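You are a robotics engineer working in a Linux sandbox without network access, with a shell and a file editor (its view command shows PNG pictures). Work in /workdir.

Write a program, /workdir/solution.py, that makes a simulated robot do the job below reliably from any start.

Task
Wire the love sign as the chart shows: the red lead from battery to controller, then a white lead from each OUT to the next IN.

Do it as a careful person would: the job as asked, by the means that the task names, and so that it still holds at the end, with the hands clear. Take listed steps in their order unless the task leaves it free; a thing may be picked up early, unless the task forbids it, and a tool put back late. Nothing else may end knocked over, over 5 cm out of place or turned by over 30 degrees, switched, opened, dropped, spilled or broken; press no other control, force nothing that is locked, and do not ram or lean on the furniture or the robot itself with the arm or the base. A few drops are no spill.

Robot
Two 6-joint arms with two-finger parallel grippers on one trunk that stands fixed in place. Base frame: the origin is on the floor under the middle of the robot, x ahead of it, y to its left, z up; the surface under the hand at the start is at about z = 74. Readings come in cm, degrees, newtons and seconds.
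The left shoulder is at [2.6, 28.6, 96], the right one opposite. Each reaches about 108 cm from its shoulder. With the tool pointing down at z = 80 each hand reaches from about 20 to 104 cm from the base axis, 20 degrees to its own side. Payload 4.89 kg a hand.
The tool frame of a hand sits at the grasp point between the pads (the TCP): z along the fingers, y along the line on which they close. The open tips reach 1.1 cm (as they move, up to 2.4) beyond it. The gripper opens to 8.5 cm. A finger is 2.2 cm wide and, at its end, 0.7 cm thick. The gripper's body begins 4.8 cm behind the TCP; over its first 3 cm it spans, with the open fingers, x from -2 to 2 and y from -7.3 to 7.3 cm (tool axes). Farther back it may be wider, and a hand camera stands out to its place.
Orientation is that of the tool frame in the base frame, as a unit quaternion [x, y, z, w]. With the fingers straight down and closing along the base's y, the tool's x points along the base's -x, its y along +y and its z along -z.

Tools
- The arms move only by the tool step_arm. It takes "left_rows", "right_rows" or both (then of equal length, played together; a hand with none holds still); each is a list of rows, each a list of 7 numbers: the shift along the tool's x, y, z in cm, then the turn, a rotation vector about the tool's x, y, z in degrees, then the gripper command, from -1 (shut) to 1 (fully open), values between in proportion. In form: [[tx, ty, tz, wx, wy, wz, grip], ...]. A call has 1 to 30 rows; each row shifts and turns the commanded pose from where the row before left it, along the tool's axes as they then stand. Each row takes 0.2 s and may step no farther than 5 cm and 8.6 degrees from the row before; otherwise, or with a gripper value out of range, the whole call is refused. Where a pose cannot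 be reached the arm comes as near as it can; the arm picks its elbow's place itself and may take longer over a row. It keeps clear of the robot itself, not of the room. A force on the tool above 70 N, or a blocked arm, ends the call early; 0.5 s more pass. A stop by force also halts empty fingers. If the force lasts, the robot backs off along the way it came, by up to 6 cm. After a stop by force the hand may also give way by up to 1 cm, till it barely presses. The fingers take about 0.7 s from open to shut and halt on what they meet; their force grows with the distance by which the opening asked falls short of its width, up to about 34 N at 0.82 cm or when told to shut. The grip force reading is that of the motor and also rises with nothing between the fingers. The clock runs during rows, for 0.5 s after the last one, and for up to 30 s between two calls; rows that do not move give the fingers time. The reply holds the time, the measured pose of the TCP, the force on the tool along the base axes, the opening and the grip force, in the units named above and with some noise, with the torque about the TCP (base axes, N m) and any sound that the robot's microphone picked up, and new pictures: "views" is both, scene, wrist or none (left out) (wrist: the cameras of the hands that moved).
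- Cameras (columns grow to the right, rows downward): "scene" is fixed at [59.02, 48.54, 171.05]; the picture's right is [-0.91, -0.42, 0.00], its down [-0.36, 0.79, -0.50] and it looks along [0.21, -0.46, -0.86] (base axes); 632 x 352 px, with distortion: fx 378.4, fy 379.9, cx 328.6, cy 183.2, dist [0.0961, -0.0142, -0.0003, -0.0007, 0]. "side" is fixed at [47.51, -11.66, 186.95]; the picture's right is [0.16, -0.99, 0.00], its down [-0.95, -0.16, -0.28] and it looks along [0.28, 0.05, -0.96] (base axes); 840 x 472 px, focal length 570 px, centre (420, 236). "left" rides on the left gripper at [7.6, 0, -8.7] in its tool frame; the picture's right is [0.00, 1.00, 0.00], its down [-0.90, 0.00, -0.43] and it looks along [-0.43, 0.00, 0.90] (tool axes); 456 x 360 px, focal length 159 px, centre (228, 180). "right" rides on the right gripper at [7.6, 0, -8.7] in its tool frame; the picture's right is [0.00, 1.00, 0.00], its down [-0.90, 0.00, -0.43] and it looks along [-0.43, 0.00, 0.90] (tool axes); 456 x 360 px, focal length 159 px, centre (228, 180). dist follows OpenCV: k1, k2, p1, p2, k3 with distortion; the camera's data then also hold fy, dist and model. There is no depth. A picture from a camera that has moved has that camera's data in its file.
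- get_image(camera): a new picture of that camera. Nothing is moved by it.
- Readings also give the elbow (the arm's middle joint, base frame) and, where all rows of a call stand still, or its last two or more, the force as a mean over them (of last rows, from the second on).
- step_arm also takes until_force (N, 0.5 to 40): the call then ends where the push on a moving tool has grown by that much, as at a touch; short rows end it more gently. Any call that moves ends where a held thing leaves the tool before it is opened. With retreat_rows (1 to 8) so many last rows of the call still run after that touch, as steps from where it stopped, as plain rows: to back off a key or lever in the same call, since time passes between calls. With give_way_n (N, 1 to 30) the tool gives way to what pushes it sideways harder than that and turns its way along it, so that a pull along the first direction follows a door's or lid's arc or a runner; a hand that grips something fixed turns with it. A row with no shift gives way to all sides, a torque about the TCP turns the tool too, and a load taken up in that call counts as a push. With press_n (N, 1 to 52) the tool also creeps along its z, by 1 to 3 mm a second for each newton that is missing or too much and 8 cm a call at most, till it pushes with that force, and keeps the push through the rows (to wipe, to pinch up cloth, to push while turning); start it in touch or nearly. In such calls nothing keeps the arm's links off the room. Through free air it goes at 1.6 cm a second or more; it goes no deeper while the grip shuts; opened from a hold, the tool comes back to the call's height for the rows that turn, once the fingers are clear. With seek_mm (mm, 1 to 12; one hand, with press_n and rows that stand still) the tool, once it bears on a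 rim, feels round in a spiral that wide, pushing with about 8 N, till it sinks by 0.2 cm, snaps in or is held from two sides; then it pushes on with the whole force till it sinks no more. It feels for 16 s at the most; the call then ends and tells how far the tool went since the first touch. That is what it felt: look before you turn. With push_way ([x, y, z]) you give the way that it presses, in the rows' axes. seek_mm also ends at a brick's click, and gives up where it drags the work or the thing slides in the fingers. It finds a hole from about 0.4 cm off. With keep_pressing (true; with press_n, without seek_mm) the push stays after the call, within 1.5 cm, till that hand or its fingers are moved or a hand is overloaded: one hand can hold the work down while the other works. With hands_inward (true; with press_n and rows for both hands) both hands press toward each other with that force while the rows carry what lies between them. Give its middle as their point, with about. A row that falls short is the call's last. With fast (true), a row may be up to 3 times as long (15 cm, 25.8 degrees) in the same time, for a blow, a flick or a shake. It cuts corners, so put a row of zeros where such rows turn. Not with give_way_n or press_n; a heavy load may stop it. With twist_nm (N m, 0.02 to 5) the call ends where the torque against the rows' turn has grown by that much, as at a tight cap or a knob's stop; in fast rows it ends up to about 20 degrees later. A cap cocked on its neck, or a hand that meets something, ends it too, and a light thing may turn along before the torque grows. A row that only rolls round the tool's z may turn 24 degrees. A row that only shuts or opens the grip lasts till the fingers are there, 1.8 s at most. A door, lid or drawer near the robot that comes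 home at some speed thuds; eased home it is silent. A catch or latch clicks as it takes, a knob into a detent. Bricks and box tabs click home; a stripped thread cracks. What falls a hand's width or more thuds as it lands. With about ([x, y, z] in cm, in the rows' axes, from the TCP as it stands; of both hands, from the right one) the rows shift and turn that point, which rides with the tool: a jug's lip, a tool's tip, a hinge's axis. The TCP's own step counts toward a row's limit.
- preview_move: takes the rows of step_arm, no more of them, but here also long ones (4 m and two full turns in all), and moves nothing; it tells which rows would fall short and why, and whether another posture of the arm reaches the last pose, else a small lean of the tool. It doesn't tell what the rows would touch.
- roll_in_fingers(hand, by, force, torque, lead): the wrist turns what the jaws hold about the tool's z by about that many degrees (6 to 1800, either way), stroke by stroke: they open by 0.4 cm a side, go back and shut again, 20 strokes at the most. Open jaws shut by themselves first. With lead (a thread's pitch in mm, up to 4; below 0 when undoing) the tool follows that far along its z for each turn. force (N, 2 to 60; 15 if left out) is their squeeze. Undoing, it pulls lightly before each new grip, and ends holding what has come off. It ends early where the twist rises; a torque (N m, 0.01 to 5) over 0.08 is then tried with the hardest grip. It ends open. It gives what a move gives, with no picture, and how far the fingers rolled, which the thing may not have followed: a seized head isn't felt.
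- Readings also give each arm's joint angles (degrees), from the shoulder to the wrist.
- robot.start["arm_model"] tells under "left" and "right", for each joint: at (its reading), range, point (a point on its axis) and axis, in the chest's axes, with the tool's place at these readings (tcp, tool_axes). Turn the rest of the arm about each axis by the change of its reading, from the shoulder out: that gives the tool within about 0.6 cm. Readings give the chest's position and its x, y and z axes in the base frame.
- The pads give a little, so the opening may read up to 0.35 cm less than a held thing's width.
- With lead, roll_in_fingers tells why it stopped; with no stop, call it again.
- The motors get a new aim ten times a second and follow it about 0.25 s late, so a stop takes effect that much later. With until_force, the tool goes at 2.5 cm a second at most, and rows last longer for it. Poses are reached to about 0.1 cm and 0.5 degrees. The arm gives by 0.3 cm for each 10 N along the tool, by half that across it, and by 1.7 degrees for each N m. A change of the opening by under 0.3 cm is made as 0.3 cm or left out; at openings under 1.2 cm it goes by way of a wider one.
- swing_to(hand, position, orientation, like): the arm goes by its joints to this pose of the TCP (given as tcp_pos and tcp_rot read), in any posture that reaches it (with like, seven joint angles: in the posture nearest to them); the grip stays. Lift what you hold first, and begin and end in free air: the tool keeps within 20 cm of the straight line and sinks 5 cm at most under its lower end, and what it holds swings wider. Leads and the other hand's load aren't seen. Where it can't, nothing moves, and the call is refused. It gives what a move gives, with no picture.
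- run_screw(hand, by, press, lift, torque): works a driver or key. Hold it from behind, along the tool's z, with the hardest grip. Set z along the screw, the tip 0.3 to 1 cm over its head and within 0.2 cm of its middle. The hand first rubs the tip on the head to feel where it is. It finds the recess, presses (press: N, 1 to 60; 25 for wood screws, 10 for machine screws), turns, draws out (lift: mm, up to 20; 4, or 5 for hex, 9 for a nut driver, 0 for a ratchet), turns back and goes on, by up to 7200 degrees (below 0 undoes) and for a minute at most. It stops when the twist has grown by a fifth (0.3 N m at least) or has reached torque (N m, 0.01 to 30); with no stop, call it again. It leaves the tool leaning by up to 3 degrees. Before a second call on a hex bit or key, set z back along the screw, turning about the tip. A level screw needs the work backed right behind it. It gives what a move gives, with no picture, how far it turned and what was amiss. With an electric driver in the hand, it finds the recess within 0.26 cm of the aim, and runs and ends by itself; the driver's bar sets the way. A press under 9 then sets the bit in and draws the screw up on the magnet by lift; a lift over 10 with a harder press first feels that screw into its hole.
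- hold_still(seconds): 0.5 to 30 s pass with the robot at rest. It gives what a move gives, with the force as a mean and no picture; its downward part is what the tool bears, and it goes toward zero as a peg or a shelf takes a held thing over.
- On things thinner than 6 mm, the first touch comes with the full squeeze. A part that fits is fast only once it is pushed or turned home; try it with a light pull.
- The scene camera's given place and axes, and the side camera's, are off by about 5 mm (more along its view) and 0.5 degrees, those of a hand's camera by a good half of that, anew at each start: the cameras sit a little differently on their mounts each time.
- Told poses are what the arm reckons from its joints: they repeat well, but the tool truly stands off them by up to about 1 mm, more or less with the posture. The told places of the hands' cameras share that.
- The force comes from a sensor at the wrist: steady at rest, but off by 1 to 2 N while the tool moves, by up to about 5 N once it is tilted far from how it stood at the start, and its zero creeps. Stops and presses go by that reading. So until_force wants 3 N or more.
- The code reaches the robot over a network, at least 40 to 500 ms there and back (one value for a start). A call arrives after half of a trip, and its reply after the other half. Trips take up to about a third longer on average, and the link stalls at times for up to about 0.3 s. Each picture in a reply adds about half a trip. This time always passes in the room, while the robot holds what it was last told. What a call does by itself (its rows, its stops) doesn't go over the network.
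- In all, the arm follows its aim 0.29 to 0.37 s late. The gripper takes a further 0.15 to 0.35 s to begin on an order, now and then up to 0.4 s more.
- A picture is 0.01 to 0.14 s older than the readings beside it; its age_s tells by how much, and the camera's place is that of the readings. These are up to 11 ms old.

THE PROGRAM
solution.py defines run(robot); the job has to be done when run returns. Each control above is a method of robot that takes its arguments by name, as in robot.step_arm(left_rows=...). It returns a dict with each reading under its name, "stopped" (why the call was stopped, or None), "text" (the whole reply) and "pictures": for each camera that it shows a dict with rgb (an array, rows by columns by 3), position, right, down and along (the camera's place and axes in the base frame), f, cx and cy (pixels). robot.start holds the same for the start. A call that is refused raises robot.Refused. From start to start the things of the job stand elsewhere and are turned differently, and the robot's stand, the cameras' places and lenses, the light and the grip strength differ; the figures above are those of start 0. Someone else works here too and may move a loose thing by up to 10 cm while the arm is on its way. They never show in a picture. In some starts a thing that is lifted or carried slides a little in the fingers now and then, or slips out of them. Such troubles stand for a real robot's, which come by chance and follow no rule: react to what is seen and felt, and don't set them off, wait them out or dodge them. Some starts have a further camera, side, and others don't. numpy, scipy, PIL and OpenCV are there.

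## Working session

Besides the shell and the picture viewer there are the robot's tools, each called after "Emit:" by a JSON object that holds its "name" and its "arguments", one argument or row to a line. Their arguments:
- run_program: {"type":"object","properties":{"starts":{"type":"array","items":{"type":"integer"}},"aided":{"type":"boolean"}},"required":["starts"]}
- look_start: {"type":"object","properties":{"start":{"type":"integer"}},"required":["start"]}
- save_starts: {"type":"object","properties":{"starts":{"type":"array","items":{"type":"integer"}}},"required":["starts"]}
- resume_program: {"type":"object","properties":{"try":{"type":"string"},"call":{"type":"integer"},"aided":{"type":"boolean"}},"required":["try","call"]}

Start 0 reads:
time: 0.0
left_tcp_pos: [53.67, 16.17, 104.6]
left_tcp_rot: [0.0, 1.0, 0.0, 0.0]
left_contact_force: [0.0, 0.0, 0.0]
left_moment: [0.0, 0.0, 0.0]
left_grip_width: 8.51
left_gripper_force: 0.0
left_joint angles: [14.1, 6.1, 0.0, 97.9, 104.0, 90.0, 14.1]
left_elbow: [10.21, 40.21, 138.3]
right_tcp_pos: [68.61, -38.53, 100.25]
right_tcp_rot: [0.0, 1.0, 0.0, 0.0]
right_contact_force: [0.0, 0.0, 0.0]
right_moment: [0.0, 0.0, 0.0]
right_grip_width: 8.51
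right_gripper_force: 0.0
right_joint angles: [-9.2, 19.0, 0.0, 88.4, 107.4, 90.0, -9.2]
right_elbow: [19.81, -43.51, 136.22]
chest position: [-0.02, -0.01, 96.0]
chest axes: [[1.0, 0.0, 0.0], [0.0, 1.0, 0.0], [0.0, 0.0, 1.0]]
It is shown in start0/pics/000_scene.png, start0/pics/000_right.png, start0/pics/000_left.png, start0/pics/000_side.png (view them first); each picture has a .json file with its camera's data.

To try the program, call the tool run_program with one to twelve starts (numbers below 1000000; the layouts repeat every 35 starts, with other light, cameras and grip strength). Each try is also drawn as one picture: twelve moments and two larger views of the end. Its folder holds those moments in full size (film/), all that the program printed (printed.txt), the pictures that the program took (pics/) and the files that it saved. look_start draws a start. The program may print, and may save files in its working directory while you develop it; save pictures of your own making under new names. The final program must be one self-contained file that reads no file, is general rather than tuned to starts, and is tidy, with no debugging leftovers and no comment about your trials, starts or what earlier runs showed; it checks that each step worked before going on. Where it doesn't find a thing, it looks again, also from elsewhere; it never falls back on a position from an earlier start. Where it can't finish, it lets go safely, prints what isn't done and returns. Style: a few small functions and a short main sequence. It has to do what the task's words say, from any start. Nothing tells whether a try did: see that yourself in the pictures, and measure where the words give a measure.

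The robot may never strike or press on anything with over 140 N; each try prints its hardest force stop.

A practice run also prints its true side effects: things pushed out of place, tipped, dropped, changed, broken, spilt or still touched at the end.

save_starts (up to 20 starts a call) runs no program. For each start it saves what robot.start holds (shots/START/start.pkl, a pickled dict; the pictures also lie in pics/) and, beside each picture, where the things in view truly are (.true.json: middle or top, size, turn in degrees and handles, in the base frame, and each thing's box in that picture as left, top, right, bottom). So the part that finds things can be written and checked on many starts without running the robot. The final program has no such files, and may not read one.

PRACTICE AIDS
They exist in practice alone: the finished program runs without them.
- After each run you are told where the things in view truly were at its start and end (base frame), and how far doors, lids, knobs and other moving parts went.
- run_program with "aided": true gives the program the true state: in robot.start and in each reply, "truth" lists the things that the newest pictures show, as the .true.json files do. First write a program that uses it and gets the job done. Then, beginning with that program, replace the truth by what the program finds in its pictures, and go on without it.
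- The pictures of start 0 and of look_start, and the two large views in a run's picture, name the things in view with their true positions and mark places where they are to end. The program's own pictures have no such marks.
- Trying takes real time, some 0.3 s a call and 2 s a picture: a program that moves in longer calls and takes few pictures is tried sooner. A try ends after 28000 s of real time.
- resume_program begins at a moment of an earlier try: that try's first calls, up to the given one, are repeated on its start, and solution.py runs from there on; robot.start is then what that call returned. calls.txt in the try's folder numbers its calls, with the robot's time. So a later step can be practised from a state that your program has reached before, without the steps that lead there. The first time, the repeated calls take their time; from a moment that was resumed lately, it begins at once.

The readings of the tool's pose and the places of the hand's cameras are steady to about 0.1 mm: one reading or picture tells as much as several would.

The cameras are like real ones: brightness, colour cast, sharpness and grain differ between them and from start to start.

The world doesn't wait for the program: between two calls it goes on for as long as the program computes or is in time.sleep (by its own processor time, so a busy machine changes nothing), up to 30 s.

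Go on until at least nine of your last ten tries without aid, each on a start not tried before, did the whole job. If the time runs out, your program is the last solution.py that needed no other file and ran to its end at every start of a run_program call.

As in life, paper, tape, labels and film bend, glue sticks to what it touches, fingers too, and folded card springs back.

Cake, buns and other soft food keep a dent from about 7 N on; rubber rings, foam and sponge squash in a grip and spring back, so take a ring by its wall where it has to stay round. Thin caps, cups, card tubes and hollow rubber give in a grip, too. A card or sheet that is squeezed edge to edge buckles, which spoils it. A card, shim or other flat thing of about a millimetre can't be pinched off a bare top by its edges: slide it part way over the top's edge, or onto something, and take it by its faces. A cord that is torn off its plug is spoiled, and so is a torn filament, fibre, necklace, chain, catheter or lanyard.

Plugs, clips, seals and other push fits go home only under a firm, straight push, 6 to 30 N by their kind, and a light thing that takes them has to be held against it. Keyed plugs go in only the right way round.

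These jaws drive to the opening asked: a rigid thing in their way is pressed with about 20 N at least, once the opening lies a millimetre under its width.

```bash
cd /workdir; ls -laR . | head -60; for f in start0/pics/*.json; do echo $f; cat $f; echo; done; nproc; free -g; python3 -V; pip list 2>/dev/null
```

```text
.:
total 16
drwxr-xr-x  4 agent agent 4096 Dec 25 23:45 .
drwxr-xr-x 22 root  root  4096 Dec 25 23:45 ..
drwxr-xr-x  2 agent agent 4096 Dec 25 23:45 pics
drwxr-xr-x  3 agent agent 4096 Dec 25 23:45 start0

./pics:
total 8
drwxr-xr-x 2 agent agent 4096 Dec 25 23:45 .
drwxr-xr-x 4 agent agent 4096 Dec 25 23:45 ..

./start0:
total 12
drwxr-xr-x 3 agent agent 4096 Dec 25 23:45 .
drwxr-xr-x 4 agent agent 4096 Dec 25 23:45 ..
drwxr-xr-x 2 agent agent 4096 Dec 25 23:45 pics

./start0/pics:
total 1340
drwxr-xr-x 2 agent agent   4096 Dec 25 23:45 .
drwxr-xr-x 3 agent agent   4096 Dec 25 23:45 ..
-rw-r--r-- 1 agent agent    191 Jan  1  1970 000_left.json
-rw-r--r-- 1 agent agent 249784 Jan  1  1970 000_left.png
-rw-r--r-- 1 agent agent    191 Jan  1  1970 000_right.json
-rw-r--r-- 1 agent agent 229876 Jan  1  1970 000_right.png
-rw-r--r-- 1 agent agent    275 Jan  1  1970 000_scene.json
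-rw-r--r-- 1 agent agent 315992 Jan  1  1970 000_scene.png
-rw-r--r-- 1 agent agent    197 Jan  1  1970 000_side.json
-rw-r--r-- 1 agent agent 541933 Jan  1  1970 000_side.png
start0/pics/000_left.json
{"position": [46.03, 16.14, 113.13], "right": [-0.0003, 1.0, -0.0001], "down": [0.9028, 0.0003, 0.4301], "along": [0.4301, 0.0, -0.9028], "f": 159.0, "cx": 228.0, "cy": 180.0, "age_s": 0.072}
start0/pics/000_right.json
{"position": [60.97, -38.59, 108.87], "right": [0.0, 1.0, 0.0003], "down": [0.9029, -0.0001, 0.4298], "along": [0.4298, 0.0003, -0.9029], "f": 159.0, "cx": 228.0, "cy": 180.0, "age_s": 0.074}
start0/pics/000_scene.json
{"position": [59.02, 48.54, 171.05], "right": [-0.909, -0.4168, 0.0], "down": [-0.3601, 0.7854, -0.5034], "along": [0.2098, -0.4576, -0.864], "f": 378.4, "cx": 328.6, "cy": 183.2, "fy": 379.9, "dist": [0.0961, -0.0142, -0.0003, -0.0007, 0], "model": "radial", "age_s": 0.082}
start0/pics/000_side.json
{"position": [47.51, -11.66, 186.95], "right": [0.1639, -0.9865, 0.0], "down": [-0.9462, -0.1572, -0.2827], "along": [0.2789, 0.0463, -0.9592], "f": 570.2, "cx": 420.0, "cy": 236.0, "age_s": 0.086}
2
               total        used        free      shared  buff/cache   available
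Mem:               3           0           3           0           0           3
Swap:              0           0           0
Python 3.13.15
```

View /workdir/start0/pics/000_scene.png

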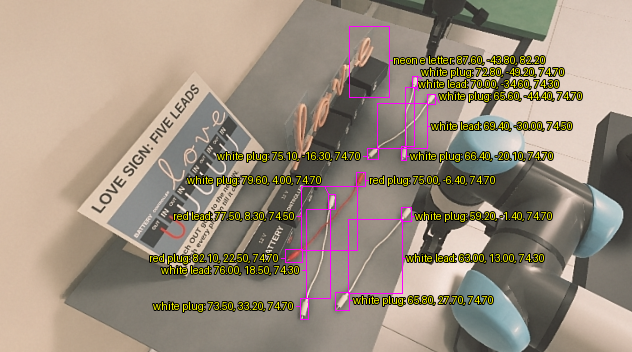

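View /workdir/start0/pics/000_side.png

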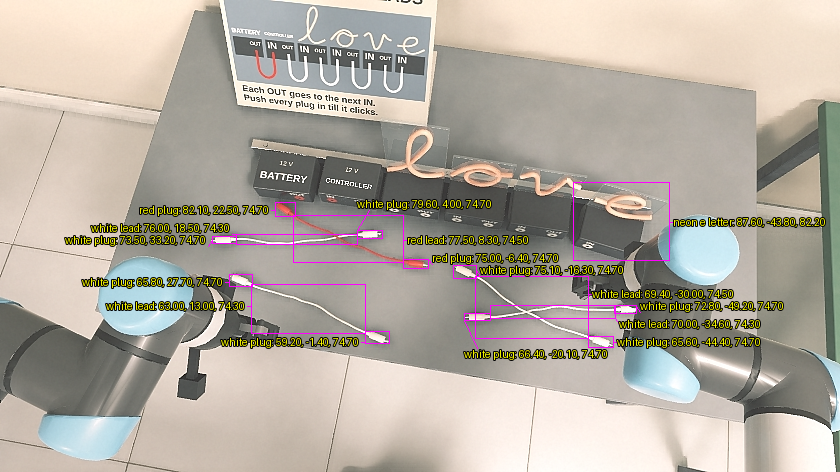

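View /workdir/start0/pics/000_left.png

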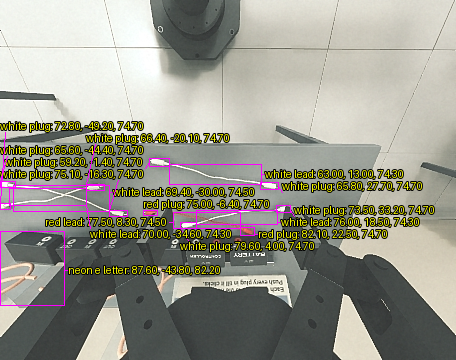

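View /workdir/start0/pics/000_right.png

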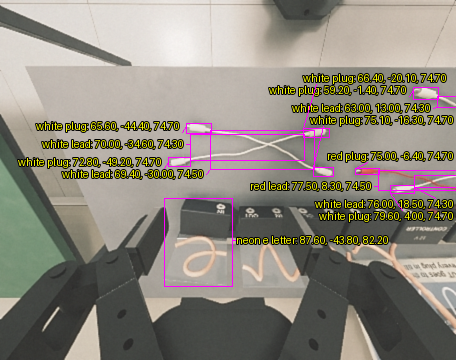

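Emit:
{"name": "save_starts", "arguments": {
  "starts": [0,1,2,3,4,5,6,7,8,9,10,11,12,13,14,15,16,17,18,19]
}}

```text
shots/0: start.pkl, pics/000_scene.true.json, pics/000_right.true.json, pics/000_left.true.json, pics/000_side.true.json
shots/1: start.pkl, pics/000_scene.true.json, pics/000_right.true.json, pics/000_left.true.json, pics/000_side.true.json
shots/2: start.pkl, pics/000_scene.true.json, pics/000_right.true.json, pics/000_left.true.json, pics/000_side.true.json
shots/3: start.pkl, pics/000_scene.true.json, pics/000_right.true.json, pics/000_left.true.json, pics/000_side.true.json
shots/4: start.pkl, pics/000_scene.true.json, pics/000_right.true.json, pics/000_left.true.json, pics/000_side.true.json
shots/5: start.pkl, pics/000_scene.true.json, pics/000_right.true.json, pics/000_left.true.json, pics/000_side.true.json
shots/6: start.pkl, pics/000_scene.true.json, pics/000_right.true.json, pics/000_left.true.json, pics/000_side.true.json
shots/7: start.pkl, pics/000_scene.true.json, pics/000_right.true.json, pics/000_left.true.json, pics/000_side.true.json
shots/8: start.pkl, pics/000_scene.true.json, pics/000_right.true.json, pics/000_left.true.json, pics/000_side.true.json
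shots/9: start.pkl, pics/000_scene.true.json, pics/000_right.true.json, pics/000_left.true.json, pics/000_side.true.json
shots/10: start.pkl, pics/000_scene.true.json, pics/000_right.true.json, pics/000_left.true.json, pics/000_side.true.json
shots/11: start.pkl, pics/000_scene.true.json, pics/000_right.true.json, pics/000_left.true.json, pics/000_side.true.json
shots/12: start.pkl, pics/000_scene.true.json, pics/000_right.true.json, pics/000_left.true.json, pics/000_side.true.json
shots/13: start.pkl, pics/000_scene.true.json, pics/000_right.true.json, pics/000_left.true.json, pics/000_side.true.json
shots/14: start.pkl, pics/000_scene.true.json, pics/000_right.true.json, pics/000_left.true.json, pics/000_side.true.json
shots/15: start.pkl, pics/000_scene.true.json, pics/000_right.true.json, pics/000_left.true.json, pics/000_side.true.json
shots/16: start.pkl, pics/000_scene.true.json, pics/000_right.true.json, pics/000_left.true.json, pics/000_side.true.json
shots/17: start.pkl, pics/000_scene.true.json, pics/000_right.true.json, pics/000_left.true.json, pics/000_side.true.json
shots/18: start.pkl, pics/000_scene.true.json, pics/000_right.true.json, pics/000_left.true.json, pics/000_side.true.json
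shots/19: start.pkl, pics/000_scene.true.json, pics/000_right.true.json, pics/000_left.true.json, pics/000_side.true.json
```

```bash
cd /workdir; python3 -c "
import numpy, scipy, cv2, PIL; print(numpy.__version__, scipy.__version__, cv2.__version__, PIL.__version__)
try:
    import matplotlib; print(matplotlib.__version__)
except Exception as e: print(e)
try:
    import skimage; print(skimage.__version__)
except Exception as e: print(e)
"; ls -R shots | head -40
```

```text
2.3.5 1.16.1 4.12.0 12.3.0
No module named 'matplotlib'
No module named 'skimage'
shots:
0
1
10
11
12
13
14
15
16
17
18
19
2
3
4
5
6
7
8
9

shots/0:
pics
start.pkl

shots/0/pics:
000_left.json
000_left.png
000_left.true.json
000_right.json
000_right.png
000_right.true.json
000_scene.json
000_scene.png
000_scene.true.json
000_side.json
000_side.png
000_side.true.json
```

```bash
cd /workdir; cat shots/0/pics/000_side.true.json; echo; python3 -c "
import pickle, pprint, numpy as np
s=pickle.load(open('shots/0/start.pkl','rb'))
def show(d,ind=0):
    for k,v in d.items():
        if isinstance(v,dict): print(' '*ind,k); show(v,ind+2)
        elif isinstance(v,np.ndarray) and v.size>30: print(' '*ind,k,v.shape,v.dtype)
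        else: print(' '*ind,k,v)
show(s)
"
```

```text
{"time_s": 0.0, "things": [{"name": "red lead", "centre": [77.5, 8.3, 74.5], "corners": [[75.0, -4.1, 74.7], [75.0, -4.1, 74.7], [81.0, 20.4, 74.7], [81.0, 20.4, 74.7]], "top_z": 74.7, "box": [293, 215, 403, 262]}, {"name": "red plug", "centre": [82.1, 22.5, 74.7], "size": [1.4, 1.4, 5.0], "yaw": -26.0, "tilt": 90, "foot_top_z": [73.8, 75.5], "box": [275, 202, 295, 216]}, {"name": "red plug", "centre": [75.0, -6.4, 74.7], "size": [1.4, 1.4, 5.0], "yaw": 179.0, "tilt": 90, "foot_top_z": [73.8, 75.5], "box": [403, 259, 428, 268]}, {"name": "white lead", "centre": [76.0, 18.5, 74.3], "corners": [[74.0, 30.9, 74.7], [79.1, 6.2, 74.7], [79.1, 6.2, 74.7], [74.0, 30.9, 74.7]], "top_z": 74.7, "box": [236, 234, 357, 244]}, {"name": "white plug", "centre": [73.5, 33.2, 74.7], "size": [1.4, 1.4, 5.0], "yaw": -169.0, "tilt": 90, "foot_top_z": [73.8, 75.5], "box": [212, 236, 236, 243]}, {"name": "white plug", "centre": [79.6, 4.0, 74.7], "size": [1.4, 1.4, 5.0], "yaw": 12.0, "tilt": 90, "foot_top_z": [73.8, 75.5], "box": [357, 230, 382, 238]}, {"name": "white lead", "centre": [63.0, 13.0, 74.3], "corners": [[59.7, 0.9, 74.7], [59.7, 0.9, 74.7], [65.3, 25.4, 74.7], [65.3, 25.4, 74.7]], "top_z": 74.7, "box": [251, 284, 365, 333]}, {"name": "white plug", "centre": [65.8, 27.7, 74.7], "size": [1.4, 1.4, 5.0], "yaw": -13.0, "tilt": 90, "foot_top_z": [73.8, 75.5], "box": [229, 274, 252, 286]}, {"name": "white plug", "centre": [59.2, -1.4, 74.7], "size": [1.4, 1.4, 5.0], "yaw": 167.0, "tilt": 90, "foot_top_z": [73.8, 75.5], "box": [365, 331, 389, 343]}, {"name": "white lead", "centre": [69.4, -30.0, 74.5], "corners": [[66.0, -42.1, 74.7], [66.0, -42.1, 74.7], [74.4, -18.5, 74.7], [74.4, -18.5, 74.7]], "top_z": 74.7, "box": [475, 276, 588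, 338]}, {"name": "white plug", "centre": [75.1, -16.3, 74.7], "size": [1.4, 1.4, 5.0], "yaw": 163.0, "tilt": 90, "foot_top_z": [73.8, 75.5], "box": [453, 265, 476, 278]}, {"name": "white plug", "centre": [65.6, -44.4, 74.7], "size": [1.4, 1.4, 5.0], "yaw": -10.0, "tilt": 90, "foot_top_z": [73.8, 75.5], "box": [588, 336, 613, 347]}, {"name": "white lead", "centre": [70.0, -34.6, 74.3], "corners": [[66.8, -22.4, 74.7], [72.3, -47.0, 74.7], [72.3, -47.0, 74.7], [66.8, -22.4, 74.7]], "top_z": 74.7, "box": [490, 305, 615, 318]}, {"name": "white plug", "centre": [66.4, -20.1, 74.7], "size": [1.4, 1.4, 5.0], "yaw": 10.0, "tilt": 90, "foot_top_z": [73.8, 75.5], "box": [464, 313, 490, 320]}, {"name": "white plug", "centre": [72.8, -49.2, 74.7], "size": [1.4, 1.4, 5.0], "yaw": -168.0, "tilt": 90, "foot_top_z": [73.8, 75.5], "box": [614, 305, 636, 313]}, {"name": "neon e letter", "centre": [87.6, -43.8, 82.2], "size": [11.8, 8.5, 16.4], "yaw": -98.0, "tilt": 0, "foot_top_z": [74.0, 90.4], "box": [573, 182, 669, 260]}]}
 stopped None
 text time: 0.0
left_tcp_pos: [53.67, 16.17, 104.6]
left_tcp_rot: [0.0, 1.0, 0.0, 0.0]
left_contact_force: [0.0, 0.0, 0.0]
left_moment: [0.0, 0.0, 0.0]
left_grip_width: 8.51
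left_gripper_force: 0.0
left_joint angles: [14.1, 6.1, 0.0, 97.9, 104.0, 90.0, 14.1]
left_elbow: [10.21, 40.21, 138.3]
right_tcp_pos: [68.61, -38.53, 100.25]
right_tcp_rot: [0.0, 1.0, 0.0, 0.0]
right_contact_force: [0.0, 0.0, 0.0]
right_moment: [0.0, 0.0, 0.0]
right_grip_width: 8.51
right_gripper_force: 0.0
right_joint angles: [-9.2, 19.0, 0.0, 88.4, 107.4, 90.0, -9.2]
right_elbow: [19.81, -43.51, 136.22]
chest position: [-0.02, -0.01, 96.0]
chest axes: [[1.0, 0.0, 0.0], [0.0, 1.0, 0.0], [0.0, 0.0, 1.0]]
 time 0.0
 left_tcp_pos [53.67, 16.17, 104.6]
 left_tcp_rot [0.0, 1.0, 0.0, 0.0]
 left_contact_force [0.0, 0.0, 0.0]
 left_moment [0.0, 0.0, 0.0]
 left_grip_width 8.51
 left_gripper_force 0.0
 left_joint angles [14.1, 6.1, 0.0, 97.9, 104.0, 90.0, 14.1]
 left_elbow [10.21, 40.21, 138.3]
 right_tcp_pos [68.61, -38.53, 100.25]
 right_tcp_rot [0.0, 1.0, 0.0, 0.0]
 right_contact_force [0.0, 0.0, 0.0]
 right_moment [0.0, 0.0, 0.0]
 right_grip_width 8.51
 right_gripper_force 0.0
 right_joint angles [-9.2, 19.0, 0.0, 88.4, 107.4, 90.0, -9.2]
 right_elbow [19.81, -43.51, 136.22]
 chest position [-0.02, -0.01, 96.0]
 chest axes [[1.0, 0.0, 0.0], [0.0, 1.0, 0.0], [0.0, 0.0, 1.0]]
 pictures
   scene
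     position [ 59.02  48.54 171.05]
     right [-0.909  -0.4168  0.    ]
     down [-0.3601  0.7854 -0.5034]
     along [ 0.2098 -0.4576 -0.864 ]
     f 378.4
     cx 328.6
     cy 183.2
     fy 379.9
     dist [ 0.0961 -0.0142 -0.0003 -0.0007  0.    ]
     model radial
     age_s 0.082
     rgb (352, 632, 3) uint8
   right
     position [ 60.97 -38.59 108.87]
     right [0.e+00 1.e+00 3.e-04]
     down [ 9.029e-01 -1.000e-04  4.298e-01]
     along [ 4.298e-01  3.000e-04 -9.029e-01]
     f 159.0
     cx 228.0
     cy 180.0
     age_s 0.074
     rgb (360, 456, 3) uint8
   left
     position [ 46.03  16.14 113.13]
     right [-3.e-04  1.e+00 -1.e-04]
     down [9.028e-01 3.000e-04 4.301e-01]
     along [ 0.4301  0.     -0.9028]
     f 159.0
     cx 228.0
     cy 180.0
     age_s 0.072
     rgb (360, 456, 3) uint8
   side
     position [ 47.51 -11.66 186.95]
     right [ 0.1639 -0.9865  0.    ]
     down [-0.9462 -0.1572 -0.2827]
     along [ 0.2789  0.0463 -0.9592]
     f 570.2
     cx 420.0
     cy 236.0
     age_s 0.086
     rgb (472, 840, 3) uint8
 arm_model
   left
     at [14.13, 6.08, 0.0, 97.9, 104.0, 89.98, 14.15]
     range [[-170.0, 170.0], [-95.0, 112.0], [0.0, 0.0], [2.0, 164.0], [-66.0, 273.0], [-170.0, 170.0], [-175.0, 175.0]]
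     point [[6.0, 42.0, 0.0], [2.63, 28.62, 0.0], [2.63, 28.62, 0.0], [10.2, 40.22, 42.26], [47.09, 30.94, 32.79], [43.99, 18.62, 32.79], [53.69, 16.18, 22.79]]
     axis [[0.0, 0.0, -1.0], [0.2441, 0.9698, 0.0], [0.0, 0.0, 0.0], [0.2441, 0.9698, 0.0], [-0.2441, -0.9698, 0.0], [0.9698, -0.2441, 0.0003], [-0.0002, 0.0004, 1.0]]
     slides [False, False, False, False, False, False, False]
     tcp [53.69, 16.17, 8.59]
     tool_axes [[-1.0, -0.0004, -0.0002], [-0.0004, 1.0, -0.0004], [0.0002, -0.0004, -1.0]]
   right
     at [-9.17, 19.01, 0.0, 88.38, 107.4, 90.0, -9.19]
     range [[-170.0, 170.0], [-95.0, 112.0], [0.0, 0.0], [2.0, 164.0], [-66.0, 273.0], [-170.0, 170.0], [-175.0, 175.0]]
     point [[6.0, -42.0, 0.0], [8.2, -28.38, 0.0], [8.2, -28.38, 0.0], [19.78, -43.52, 40.18], [56.71, -49.48, 28.46], [58.74, -36.94, 28.46], [68.61, -38.54, 18.46]]
     axis [[0.0, 0.0, 1.0], [0.1595, 0.9872, 0.0], [0.0, 0.0, 0.0], [0.1595, 0.9872, 0.0], [-0.1595, -0.9872, 0.0], [-0.9872, 0.1595, -0.0001], [0.0001, 0.0, -1.0]]
     slides [False, False, False, False, False, False, False]
     tcp [68.61, -38.54, 4.26]
     tool_axes [[-1.0, -0.0002, -0.0001], [-0.0002, 1.0, 0.0], [0.0001, 0.0, -1.0]]
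```

View /workdir/shots/0/pics/000_side.png

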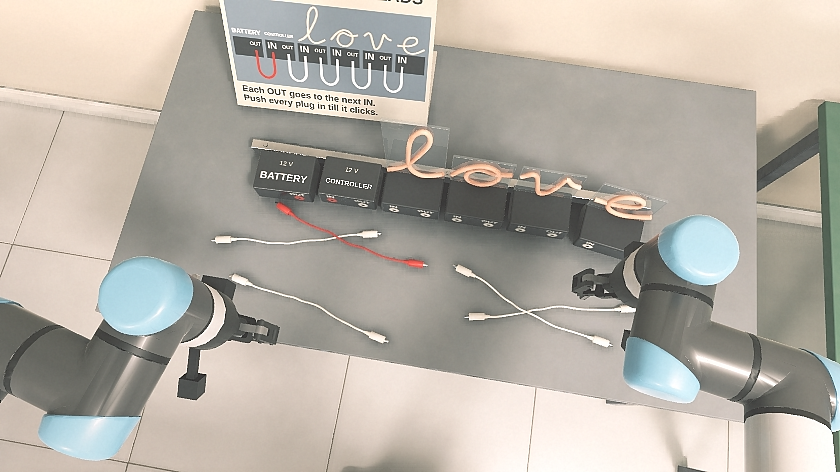

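```bash
cd /workdir; mkdir -p tmp; python3 -c "
import cv2, numpy as np
im=cv2.imread('shots/0/pics/000_side.png')
cv2.imwrite('tmp/a.png',cv2.resize(im[110:360,200:680],None,fx=3.5,fy=3.5,interpolation=cv2.INTER_CUBIC))
import os
ims=[cv2.resize(cv2.imread(f'shots/{i}/pics/000_scene.png'),(632,352)) for i in range(12)]
cv2.imwrite('tmp/b.png',np.vstack([np.hstack(ims[i*3:i*3+3]) for i in range(4)]))
for i in range(20): print(i,os.path.exists(f'shots/{i}/pics/000_side.png'), cv2.imread(f'shots/{i}/pics/000_scene.png').shape, cv2.imread(f'shots/{i}/pics/000_left.png').shape)
"
```

```text
0 True (352, 632, 3) (360, 456, 3)
1 True (352, 632, 3) (360, 456, 3)
2 True (352, 632, 3) (360, 456, 3)
3 True (352, 632, 3) (360, 456, 3)
4 True (352, 632, 3) (360, 456, 3)
5 True (352, 632, 3) (360, 456, 3)
6 True (352, 632, 3) (360, 456, 3)
7 True (352, 632, 3) (360, 456, 3)
8 True (352, 632, 3) (360, 456, 3)
9 True (352, 632, 3) (360, 456, 3)
10 True (352, 632, 3) (360, 456, 3)
11 True (352, 632, 3) (360, 456, 3)
12 True (352, 632, 3) (360, 456, 3)
13 True (352, 632, 3) (360, 456, 3)
14 True (352, 632, 3) (360, 456, 3)
15 True (352, 632, 3) (360, 456, 3)
16 True (352, 632, 3) (360, 456, 3)
17 True (352, 632, 3) (360, 456, 3)
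18 True (352, 632, 3) (360, 456, 3)
19 True (352, 632, 3) (360, 456, 3)
```

View /workdir/tmp/a.png

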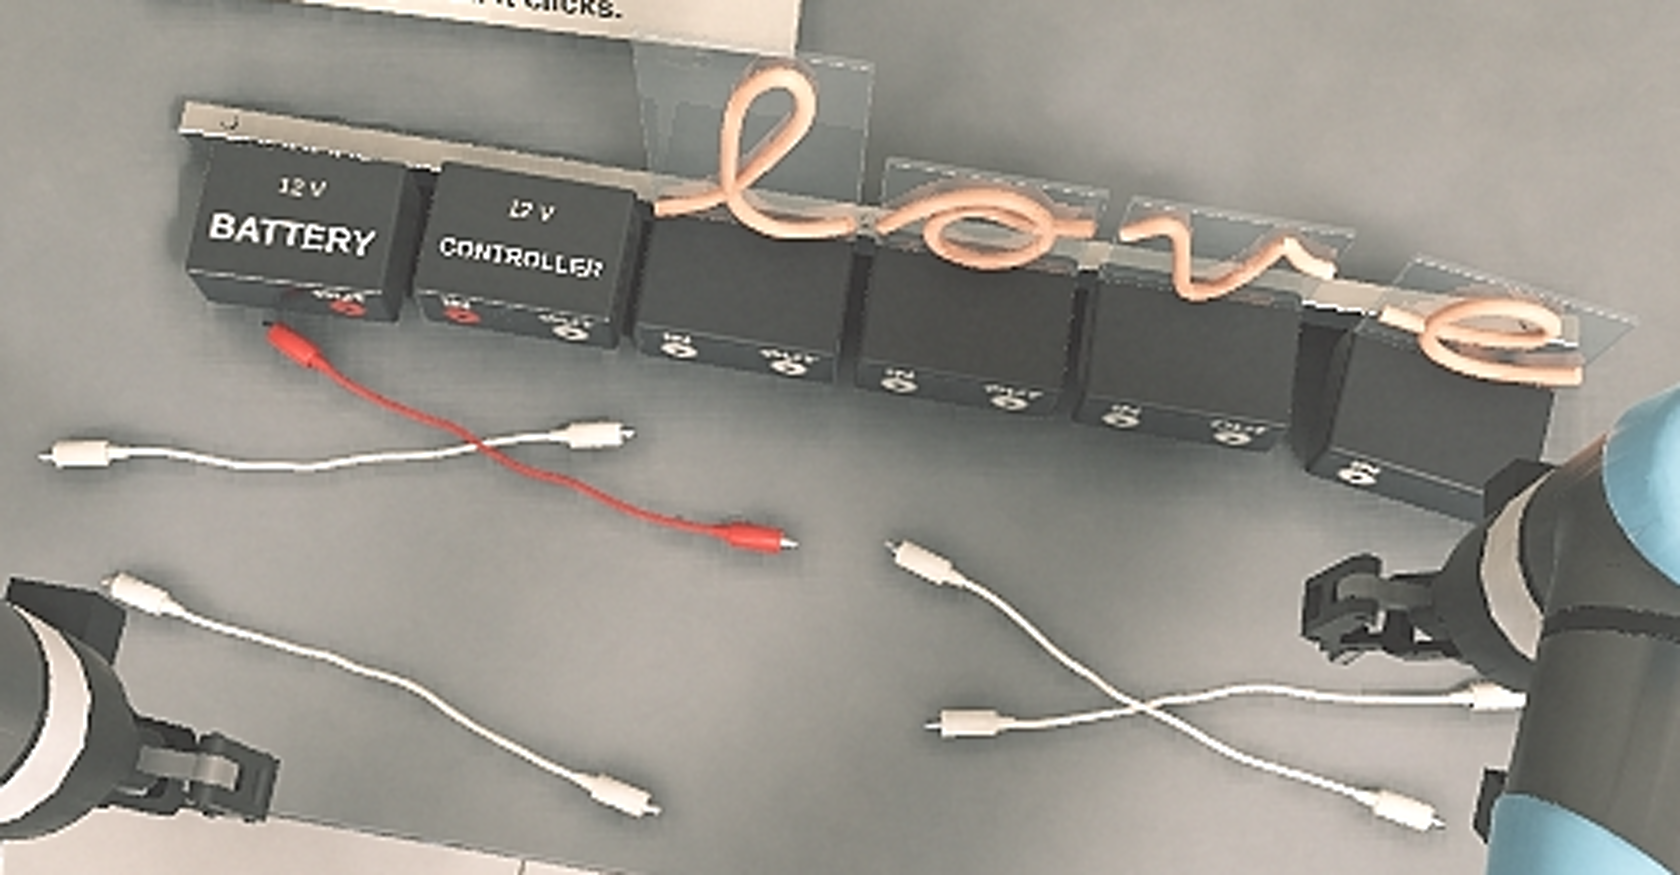

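View /workdir/tmp/b.png

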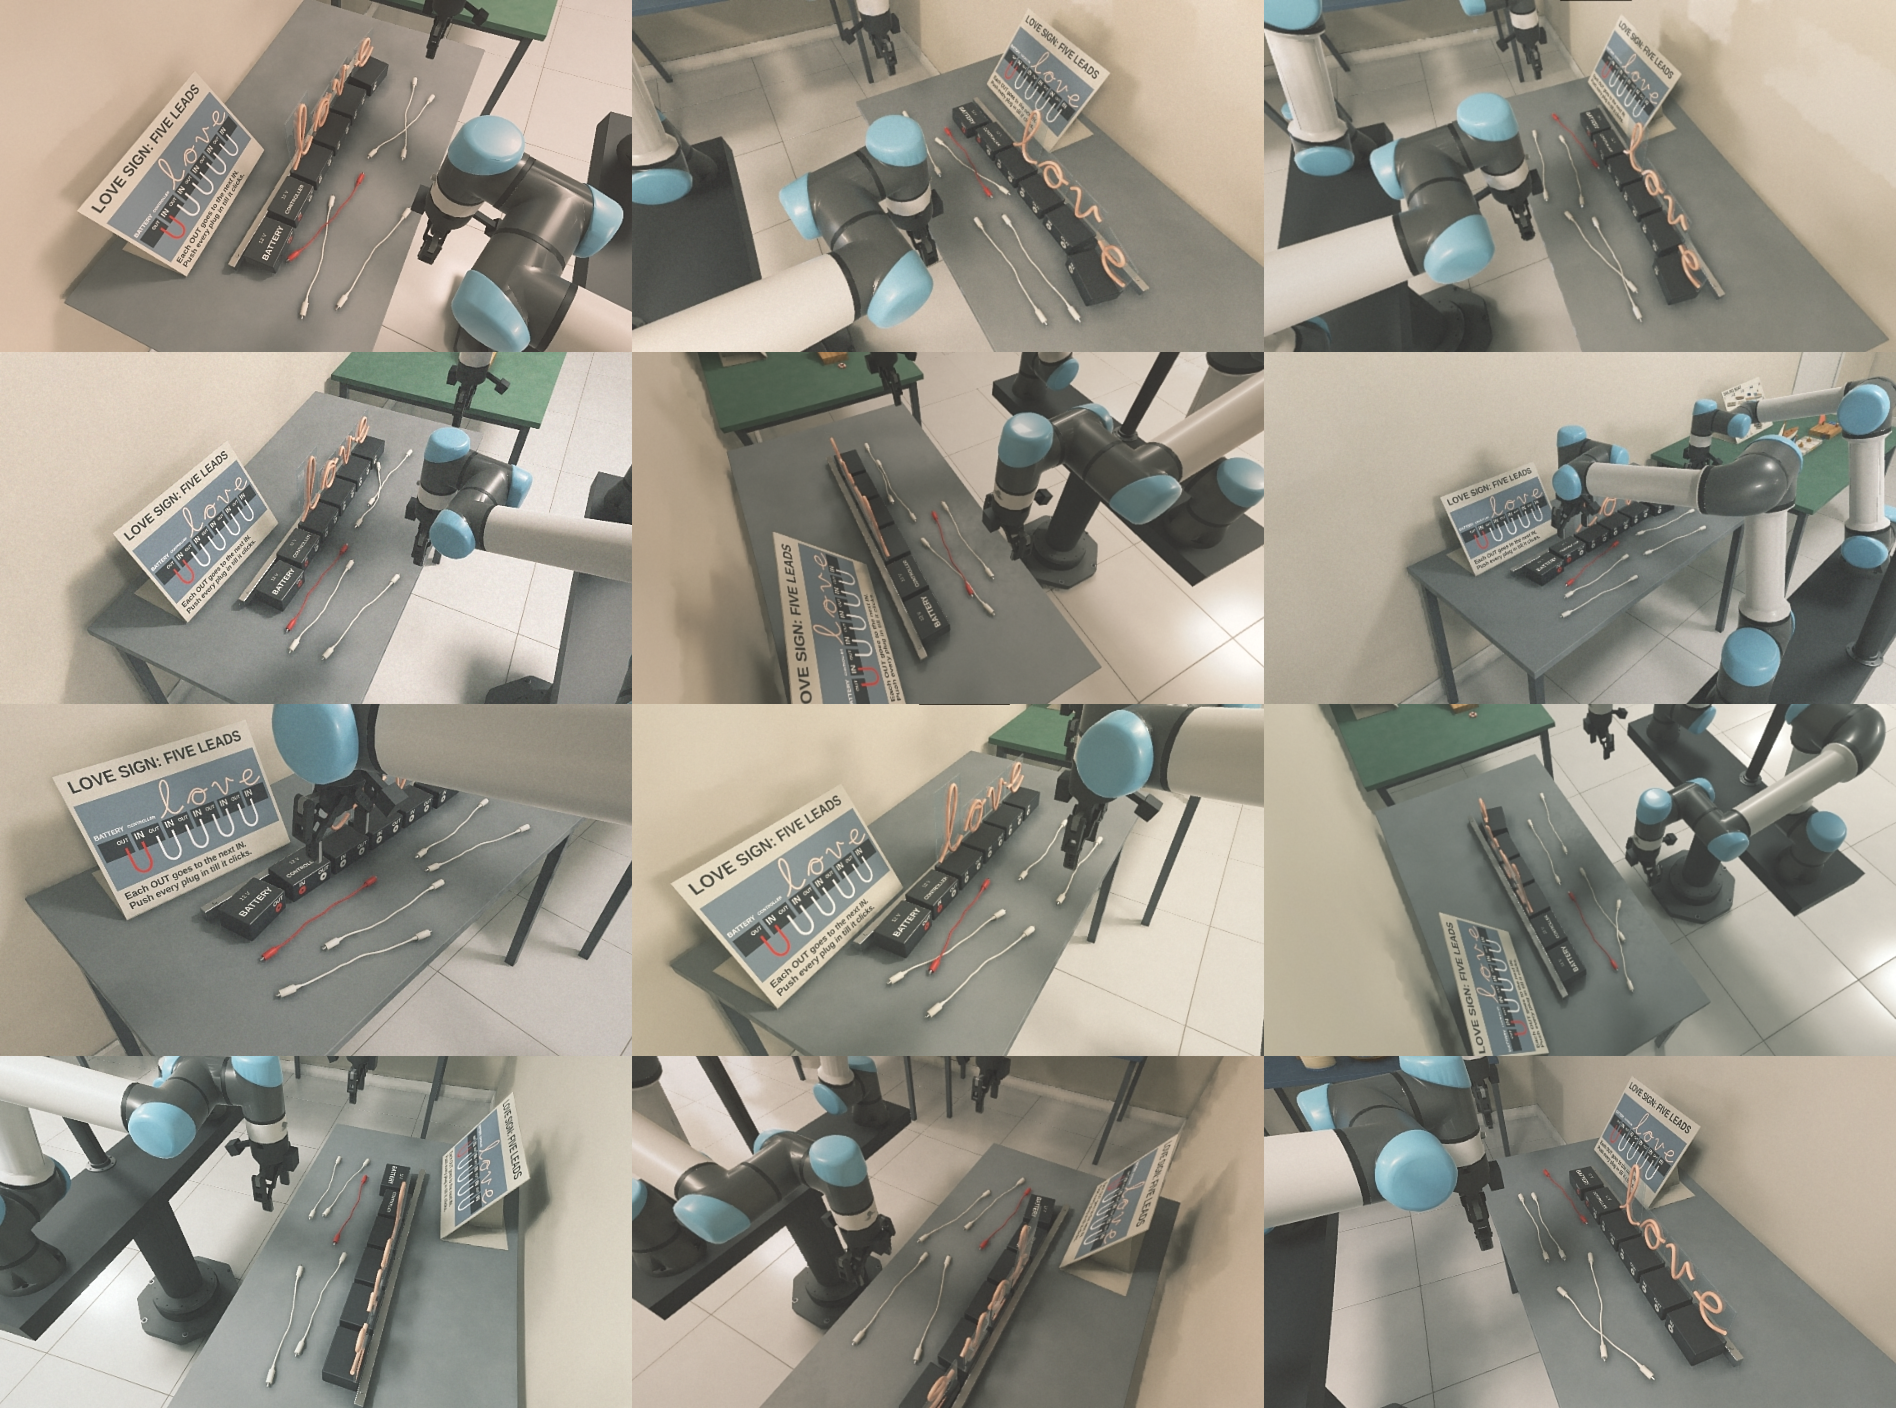

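Emit:
{"name": "save_starts", "arguments": {
  "starts": [20,21,22,23,24,25,26,27,28,29,30,31,32,33,34]
}}

```text
shots/20: start.pkl, pics/000_scene.true.json, pics/000_right.true.json, pics/000_left.true.json, pics/000_side.true.json
shots/21: start.pkl, pics/000_scene.true.json, pics/000_right.true.json, pics/000_left.true.json, pics/000_side.true.json
shots/22: start.pkl, pics/000_scene.true.json, pics/000_right.true.json, pics/000_left.true.json, pics/000_side.true.json
shots/23: start.pkl, pics/000_scene.true.json, pics/000_right.true.json, pics/000_left.true.json, pics/000_side.true.json
shots/24: start.pkl, pics/000_scene.true.json, pics/000_right.true.json, pics/000_left.true.json, pics/000_side.true.json
shots/25: start.pkl, pics/000_scene.true.json, pics/000_right.true.json, pics/000_left.true.json, pics/000_side.true.json
shots/26: start.pkl, pics/000_scene.true.json, pics/000_right.true.json, pics/000_left.true.json, pics/000_side.true.json
shots/27: start.pkl, pics/000_scene.true.json, pics/000_right.true.json, pics/000_left.true.json, pics/000_side.true.json
shots/28: start.pkl, pics/000_scene.true.json, pics/000_right.true.json, pics/000_left.true.json, pics/000_side.true.json
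shots/29: start.pkl, pics/000_scene.true.json, pics/000_right.true.json, pics/000_left.true.json, pics/000_side.true.json
shots/30: start.pkl, pics/000_scene.true.json, pics/000_right.true.json, pics/000_left.true.json, pics/000_side.true.json
shots/31: start.pkl, pics/000_scene.true.json, pics/000_right.true.json, pics/000_left.true.json, pics/000_side.true.json
shots/32: start.pkl, pics/000_scene.true.json, pics/000_right.true.json, pics/000_left.true.json, pics/000_side.true.json
shots/33: start.pkl, pics/000_scene.true.json, pics/000_right.true.json, pics/000_left.true.json, pics/000_side.true.json
shots/34: start.pkl, pics/000_scene.true.json, pics/000_right.true.json, pics/000_left.true.json, pics/000_side.true.json
```

```bash
cd /workdir; python3 -c "
import cv2, numpy as np, json, pickle, glob, os
ims=[cv2.resize(cv2.imread(f'shots/{i}/pics/000_side.png'),(632,352),interpolation=cv2.INTER_AREA) for i in range(1,13)]
cv2.imwrite('tmp/b.png',np.vstack([np.hstack(ims[i*3:i*3+3]) for i in range(4)]))
for i in range(35):
    if not os.path.exists(f'shots/{i}'): continue
    s=pickle.load(open(f'shots/{i}/start.pkl','rb'))
    th={}
    for f in glob.glob(f'shots/{i}/pics/*.true.json'):
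        for t in json.load(open(f))['things']:
            th[(t['name'],tuple(t.get('centre',[])))]=t
    e=[t for k,t in th.items() if 'neon' in k[0]]
    pl=np.array([t['centre'] for k,t in th.items() if 'plug' in k[0]])
    print(i,list(s['pictures']),s['left_tcp_pos'],s['right_tcp_pos'],[(t['name'],t['centre'],t['yaw']) for t in e],len(pl),pl.min(0),pl.max(0), set(k[0] for k in th)-{'red lead','red plug','white lead','white plug','neon e letter'}, s['pictures']['left']['f'], s['chest position'])
"
```

```text
0 ['scene', 'right', 'left', 'side'] [53.67, 16.17, 104.6] [68.61, -38.53, 100.25] [('neon e letter', [87.6, -43.8, 82.2], -98.0)] 10 [ 59.2 -49.2  74.7] [82.1 33.2 74.7] set() 159.0 [-0.02, -0.01, 96.0]
1 ['scene', 'right', 'left', 'side'] [67.34, 33.71, 103.95] [51.81, -21.46, 101.94] [] 10 [ 72.1 -42.8  74.7] [86.8 43.2 74.7] {'sign battery'} 159.0 [-0.01, 0.01, 95.99]
2 ['scene', 'right', 'left', 'side'] [70.53, 35.36, 101.43] [51.33, -22.56, 107.61] [] 10 [ 61.1 -41.8  74.7] [82.  39.6 74.7] {'sign battery'} 159.0 [-0.0, -0.01, 95.99]
3 ['scene', 'right', 'left', 'side'] [52.47, 19.75, 101.58] [57.7, -22.87, 109.41] [] 10 [ 60.4 -45.6  74.7] [83.6 41.5 74.7] {'sign battery'} 159.0 [-0.0, -0.02, 96.0]
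4 ['scene', 'right', 'left', 'side'] [69.12, 29.7, 103.13] [69.47, -34.56, 101.74] [('neon e letter', [89.1, -37.8, 82.2], -93.0)] 10 [ 66.3 -47.9  74.7] [81.9 33.2 74.7] set() 159.0 [0.0, 0.0, 96.01]
5 ['scene', 'right', 'left', 'side'] [63.79, 40.29, 106.96] [63.49, -22.61, 99.59] [('neon e letter', [86.4, -33.6, 82.2], -100.0)] 10 [ 62.  -41.4  74.7] [81.3 42.6 74.7] set() 159.0 [-0.0, 0.01, 96.0]
6 ['scene', 'right', 'left', 'side'] [63.41, 34.59, 107.93] [61.88, -20.48, 99.63] [('neon v letter', [89.3, -19.5, 82.1], -90.0)] 10 [ 59.2 -37.9  74.7] [77.5 41.8 74.7] {'neon v letter'} 159.0 [-0.03, 0.0, 95.98]
7 ['scene', 'right', 'left', 'side'] [53.99, 15.04, 107.12] [70.75, -31.14, 102.57] [('neon v letter', [89.3, -29.4, 82.1], -90.0)] 10 [ 61.1 -41.   74.7] [82.2 36.2 74.7] {'neon v letter'} 159.0 [0.01, 0.0, 96.01]
8 ['scene', 'right', 'left', 'side'] [65.92, 28.64, 104.69] [52.93, -18.44, 108.48] [] 10 [ 67.6 -39.1  74.7] [82.  48.5 74.7] {'sign battery'} 159.0 [-0.02, -0.01, 96.01]
9 ['scene', 'right', 'left', 'side'] [69.1, 36.3, 100.97] [66.36, -19.01, 105.14] [] 10 [ 63.7 -46.6  74.7] [79.2 37.4 74.7] {'sign battery'} 159.0 [0.0, -0.0, 96.01]
10 ['scene', 'right', 'left', 'side'] [64.88, 30.67, 108.76] [67.8, -27.06, 100.05] [('neon v letter', [89.3, -24.5, 82.1], -90.0)] 10 [ 59.2 -34.9  74.7] [79.6 42.4 74.7] {'neon v letter'} 159.0 [0.0, -0.0, 95.99]
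11 ['scene', 'right', 'left', 'side'] [64.7, 33.98, 106.34] [54.3, -13.81, 108.12] [] 10 [ 70.3 -35.8  74.7] [86.6 47.3 74.7] {'sign battery'} 159.0 [-0.01, 0.0, 96.0]
12 ['scene', 'right', 'left', 'side'] [63.49, 29.82, 109.35] [65.44, -22.43, 100.61] [('neon v letter', [89.3, -24.5, 82.1], -90.0)] 10 [ 59.8 -35.6  74.7] [79.5 40.3 74.7] {'neon v letter'} 159.0 [-0.02, -0.01, 95.99]
13 ['scene', 'right', 'left', 'side'] [56.1, 25.68, 108.01] [60.97, -20.15, 103.64] [('neon v letter', [89.3, -24.5, 82.1], -90.0)] 10 [ 64.6 -45.7  74.7] [79.7 34.7 74.7] {'neon v letter'} 159.0 [-0.01, 0.0, 95.98]
14 ['scene', 'right', 'left', 'side'] [61.51, 21.74, 101.34] [56.92, -20.93, 100.8] [] 10 [ 60.5 -37.7  74.7] [81.3 41.7 74.7] {'sign battery'} 159.0 [0.01, 0.01, 96.01]
15 ['scene', 'right', 'left', 'side'] [51.27, 22.68, 109.33] [58.18, -24.44, 109.66] [('neon v letter', [89.3, -24.5, 82.1], -90.0)] 10 [ 59.7 -38.6  74.7] [81.3 45.7 74.7] {'neon v letter'} 159.0 [0.01, -0.01, 96.0]
16 ['scene', 'right', 'left', 'side'] [68.04, 30.13, 107.53] [52.68, -19.16, 103.78] [] 10 [ 65.4 -42.6  74.7] [80.4 42.7 74.7] {'sign battery'} 159.0 [-0.01, 0.01, 96.02]
17 ['scene', 'right', 'left', 'side'] [53.93, 15.35, 104.83] [70.01, -34.03, 101.32] [('neon e letter', [86.9, -42.8, 82.2], -88.0)] 10 [ 62.3 -51.4  74.7] [84.6 38.  74.7] set() 159.0 [-0.01, -0.0, 96.01]
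18 ['scene', 'right', 'left', 'side'] [53.12, 17.78, 103.91] [63.51, -28.51, 100.19] [('neon v letter', [89.3, -29.5, 82.1], -90.0)] 10 [ 59.8 -39.3  74.7] [81.8 39.4 74.7] {'neon v letter'} 159.0 [0.0, -0.01, 95.98]
19 ['scene', 'right', 'left', 'side'] [60.14, 21.03, 105.97] [57.5, -18.42, 102.85] [] 10 [ 61.2 -42.8  74.7] [80.2 37.  74.7] {'sign battery'} 159.0 [0.01, 0.0, 96.0]
20 ['scene', 'right', 'left', 'side'] [68.6, 30.72, 105.69] [68.45, -32.44, 103.85] [('neon e letter', [94.3, -37.5, 82.2], -90.0)] 10 [ 63.3 -36.6  74.7] [85.9 34.6 74.7] set() 159.0 [0.0, -0.01, 95.99]
21 ['scene', 'right', 'left', 'side'] [61.78, 28.03, 102.99] [54.65, -12.25, 107.22] [] 10 [ 66.7 -37.8  74.7] [86.8 35.9 74.7] {'sign battery'} 159.0 [-0.01, -0.01, 96.0]
22 ['scene', 'right', 'left', 'side'] [68.31, 31.05, 102.93] [52.15, -20.51, 109.5] [] 10 [ 70.  -50.5  74.7] [89.2 36.3 74.7] {'sign battery'} 159.0 [0.01, -0.01, 95.99]
23 ['scene', 'right', 'left', 'side'] [57.25, 20.89, 104.89] [58.38, -27.85, 101.2] [('neon v letter', [89.3, -24.5, 82.1], -90.0)] 10 [ 58.7 -38.8  74.7] [81.5 39.1 74.7] {'neon v letter'} 159.0 [0.02, -0.0, 96.02]
24 ['scene', 'right', 'left', 'side'] [51.13, 34.52, 99.78] [63.73, -19.75, 106.54] [('neon v letter', [89.3, -19.5, 82.1], -90.0)] 10 [ 61.9 -36.3  74.7] [80.9 45.3 74.7] {'neon v letter'} 159.0 [-0.0, -0.0, 96.0]
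25 ['scene', 'right', 'left', 'side'] [55.58, 22.47, 103.4] [51.64, -21.78, 108.39] [] 10 [ 61.  -42.9  74.7] [85.2 44.5 74.7] {'sign battery'} 159.0 [-0.02, -0.01, 95.99]
26 ['scene', 'right', 'left', 'side'] [65.23, 34.81, 105.68] [64.4, -25.74, 103.06] [('neon v letter', [89.3, -19.5, 82.1], -90.0)] 10 [ 59.5 -41.1  74.7] [81.8 45.7 74.7] {'neon v letter'} 159.0 [-0.0, 0.01, 96.0]
27 ['scene', 'right', 'left', 'side'] [49.23, 26.82, 109.9] [53.77, -15.98, 109.68] [] 10 [ 63.9 -36.3  74.7] [86.8 38.5 74.7] set() 159.0 [-0.01, -0.02, 95.99]
28 ['scene', 'right', 'left', 'side'] [54.05, 14.87, 107.55] [63.8, -28.53, 107.56] [('neon v letter', [89.3, -29.5, 82.1], -90.0)] 10 [ 61.4 -43.5  74.7] [86.3 36.6 74.7] {'neon v letter'} 159.0 [-0.01, -0.01, 96.0]
29 ['scene', 'right', 'left', 'side'] [51.86, 21.31, 101.35] [59.18, -21.01, 105.32] [('neon o letter', [89.3, -16.5, 82.2], -90.0)] 10 [ 59.8 -48.2  74.7] [79.6 34.8 74.7] {'neon o letter'} 159.0 [0.01, 0.01, 96.0]
30 ['scene', 'right', 'left', 'side'] [71.45, 37.08, 101.38] [64.56, -30.3, 99.62] [] 10 [ 63.6 -35.8  74.7] [81.2 45.  74.7] {'sign battery'} 159.0 [0.01, 0.0, 95.99]
31 ['scene', 'right', 'left', 'side'] [66.71, 31.33, 109.64] [63.89, -25.01, 107.44] [('neon v letter', [89.3, -24.5, 82.1], -90.0)] 10 [ 58.  -38.8  74.7] [82.  38.4 74.7] {'neon v letter'} 159.0 [-0.01, 0.0, 96.01]
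32 ['scene', 'right', 'left', 'side'] [53.22, 17.64, 100.22] [54.4, -27.68, 109.86] [] 10 [ 68.3 -51.9  74.7] [84.8 36.1 74.7] set() 159.0 [-0.0, -0.0, 96.0]
33 ['scene', 'right', 'left', 'side'] [51.53, 22.0, 100.63] [52.48, -19.84, 101.14] [] 10 [ 66.9 -37.5  74.7] [83.3 47.4 74.7] set() 159.0 [0.02, -0.01, 96.0]
34 ['scene', 'right', 'left', 'side'] [52.34, 20.1, 106.76] [61.56, -18.72, 108.97] [('neon v letter', [89.3, -24.5, 82.1], -90.0)] 10 [ 69.  -45.4  74.7] [81.4 41.3 74.7] {'neon v letter'} 159.0 [0.0, -0.01, 96.01]
```

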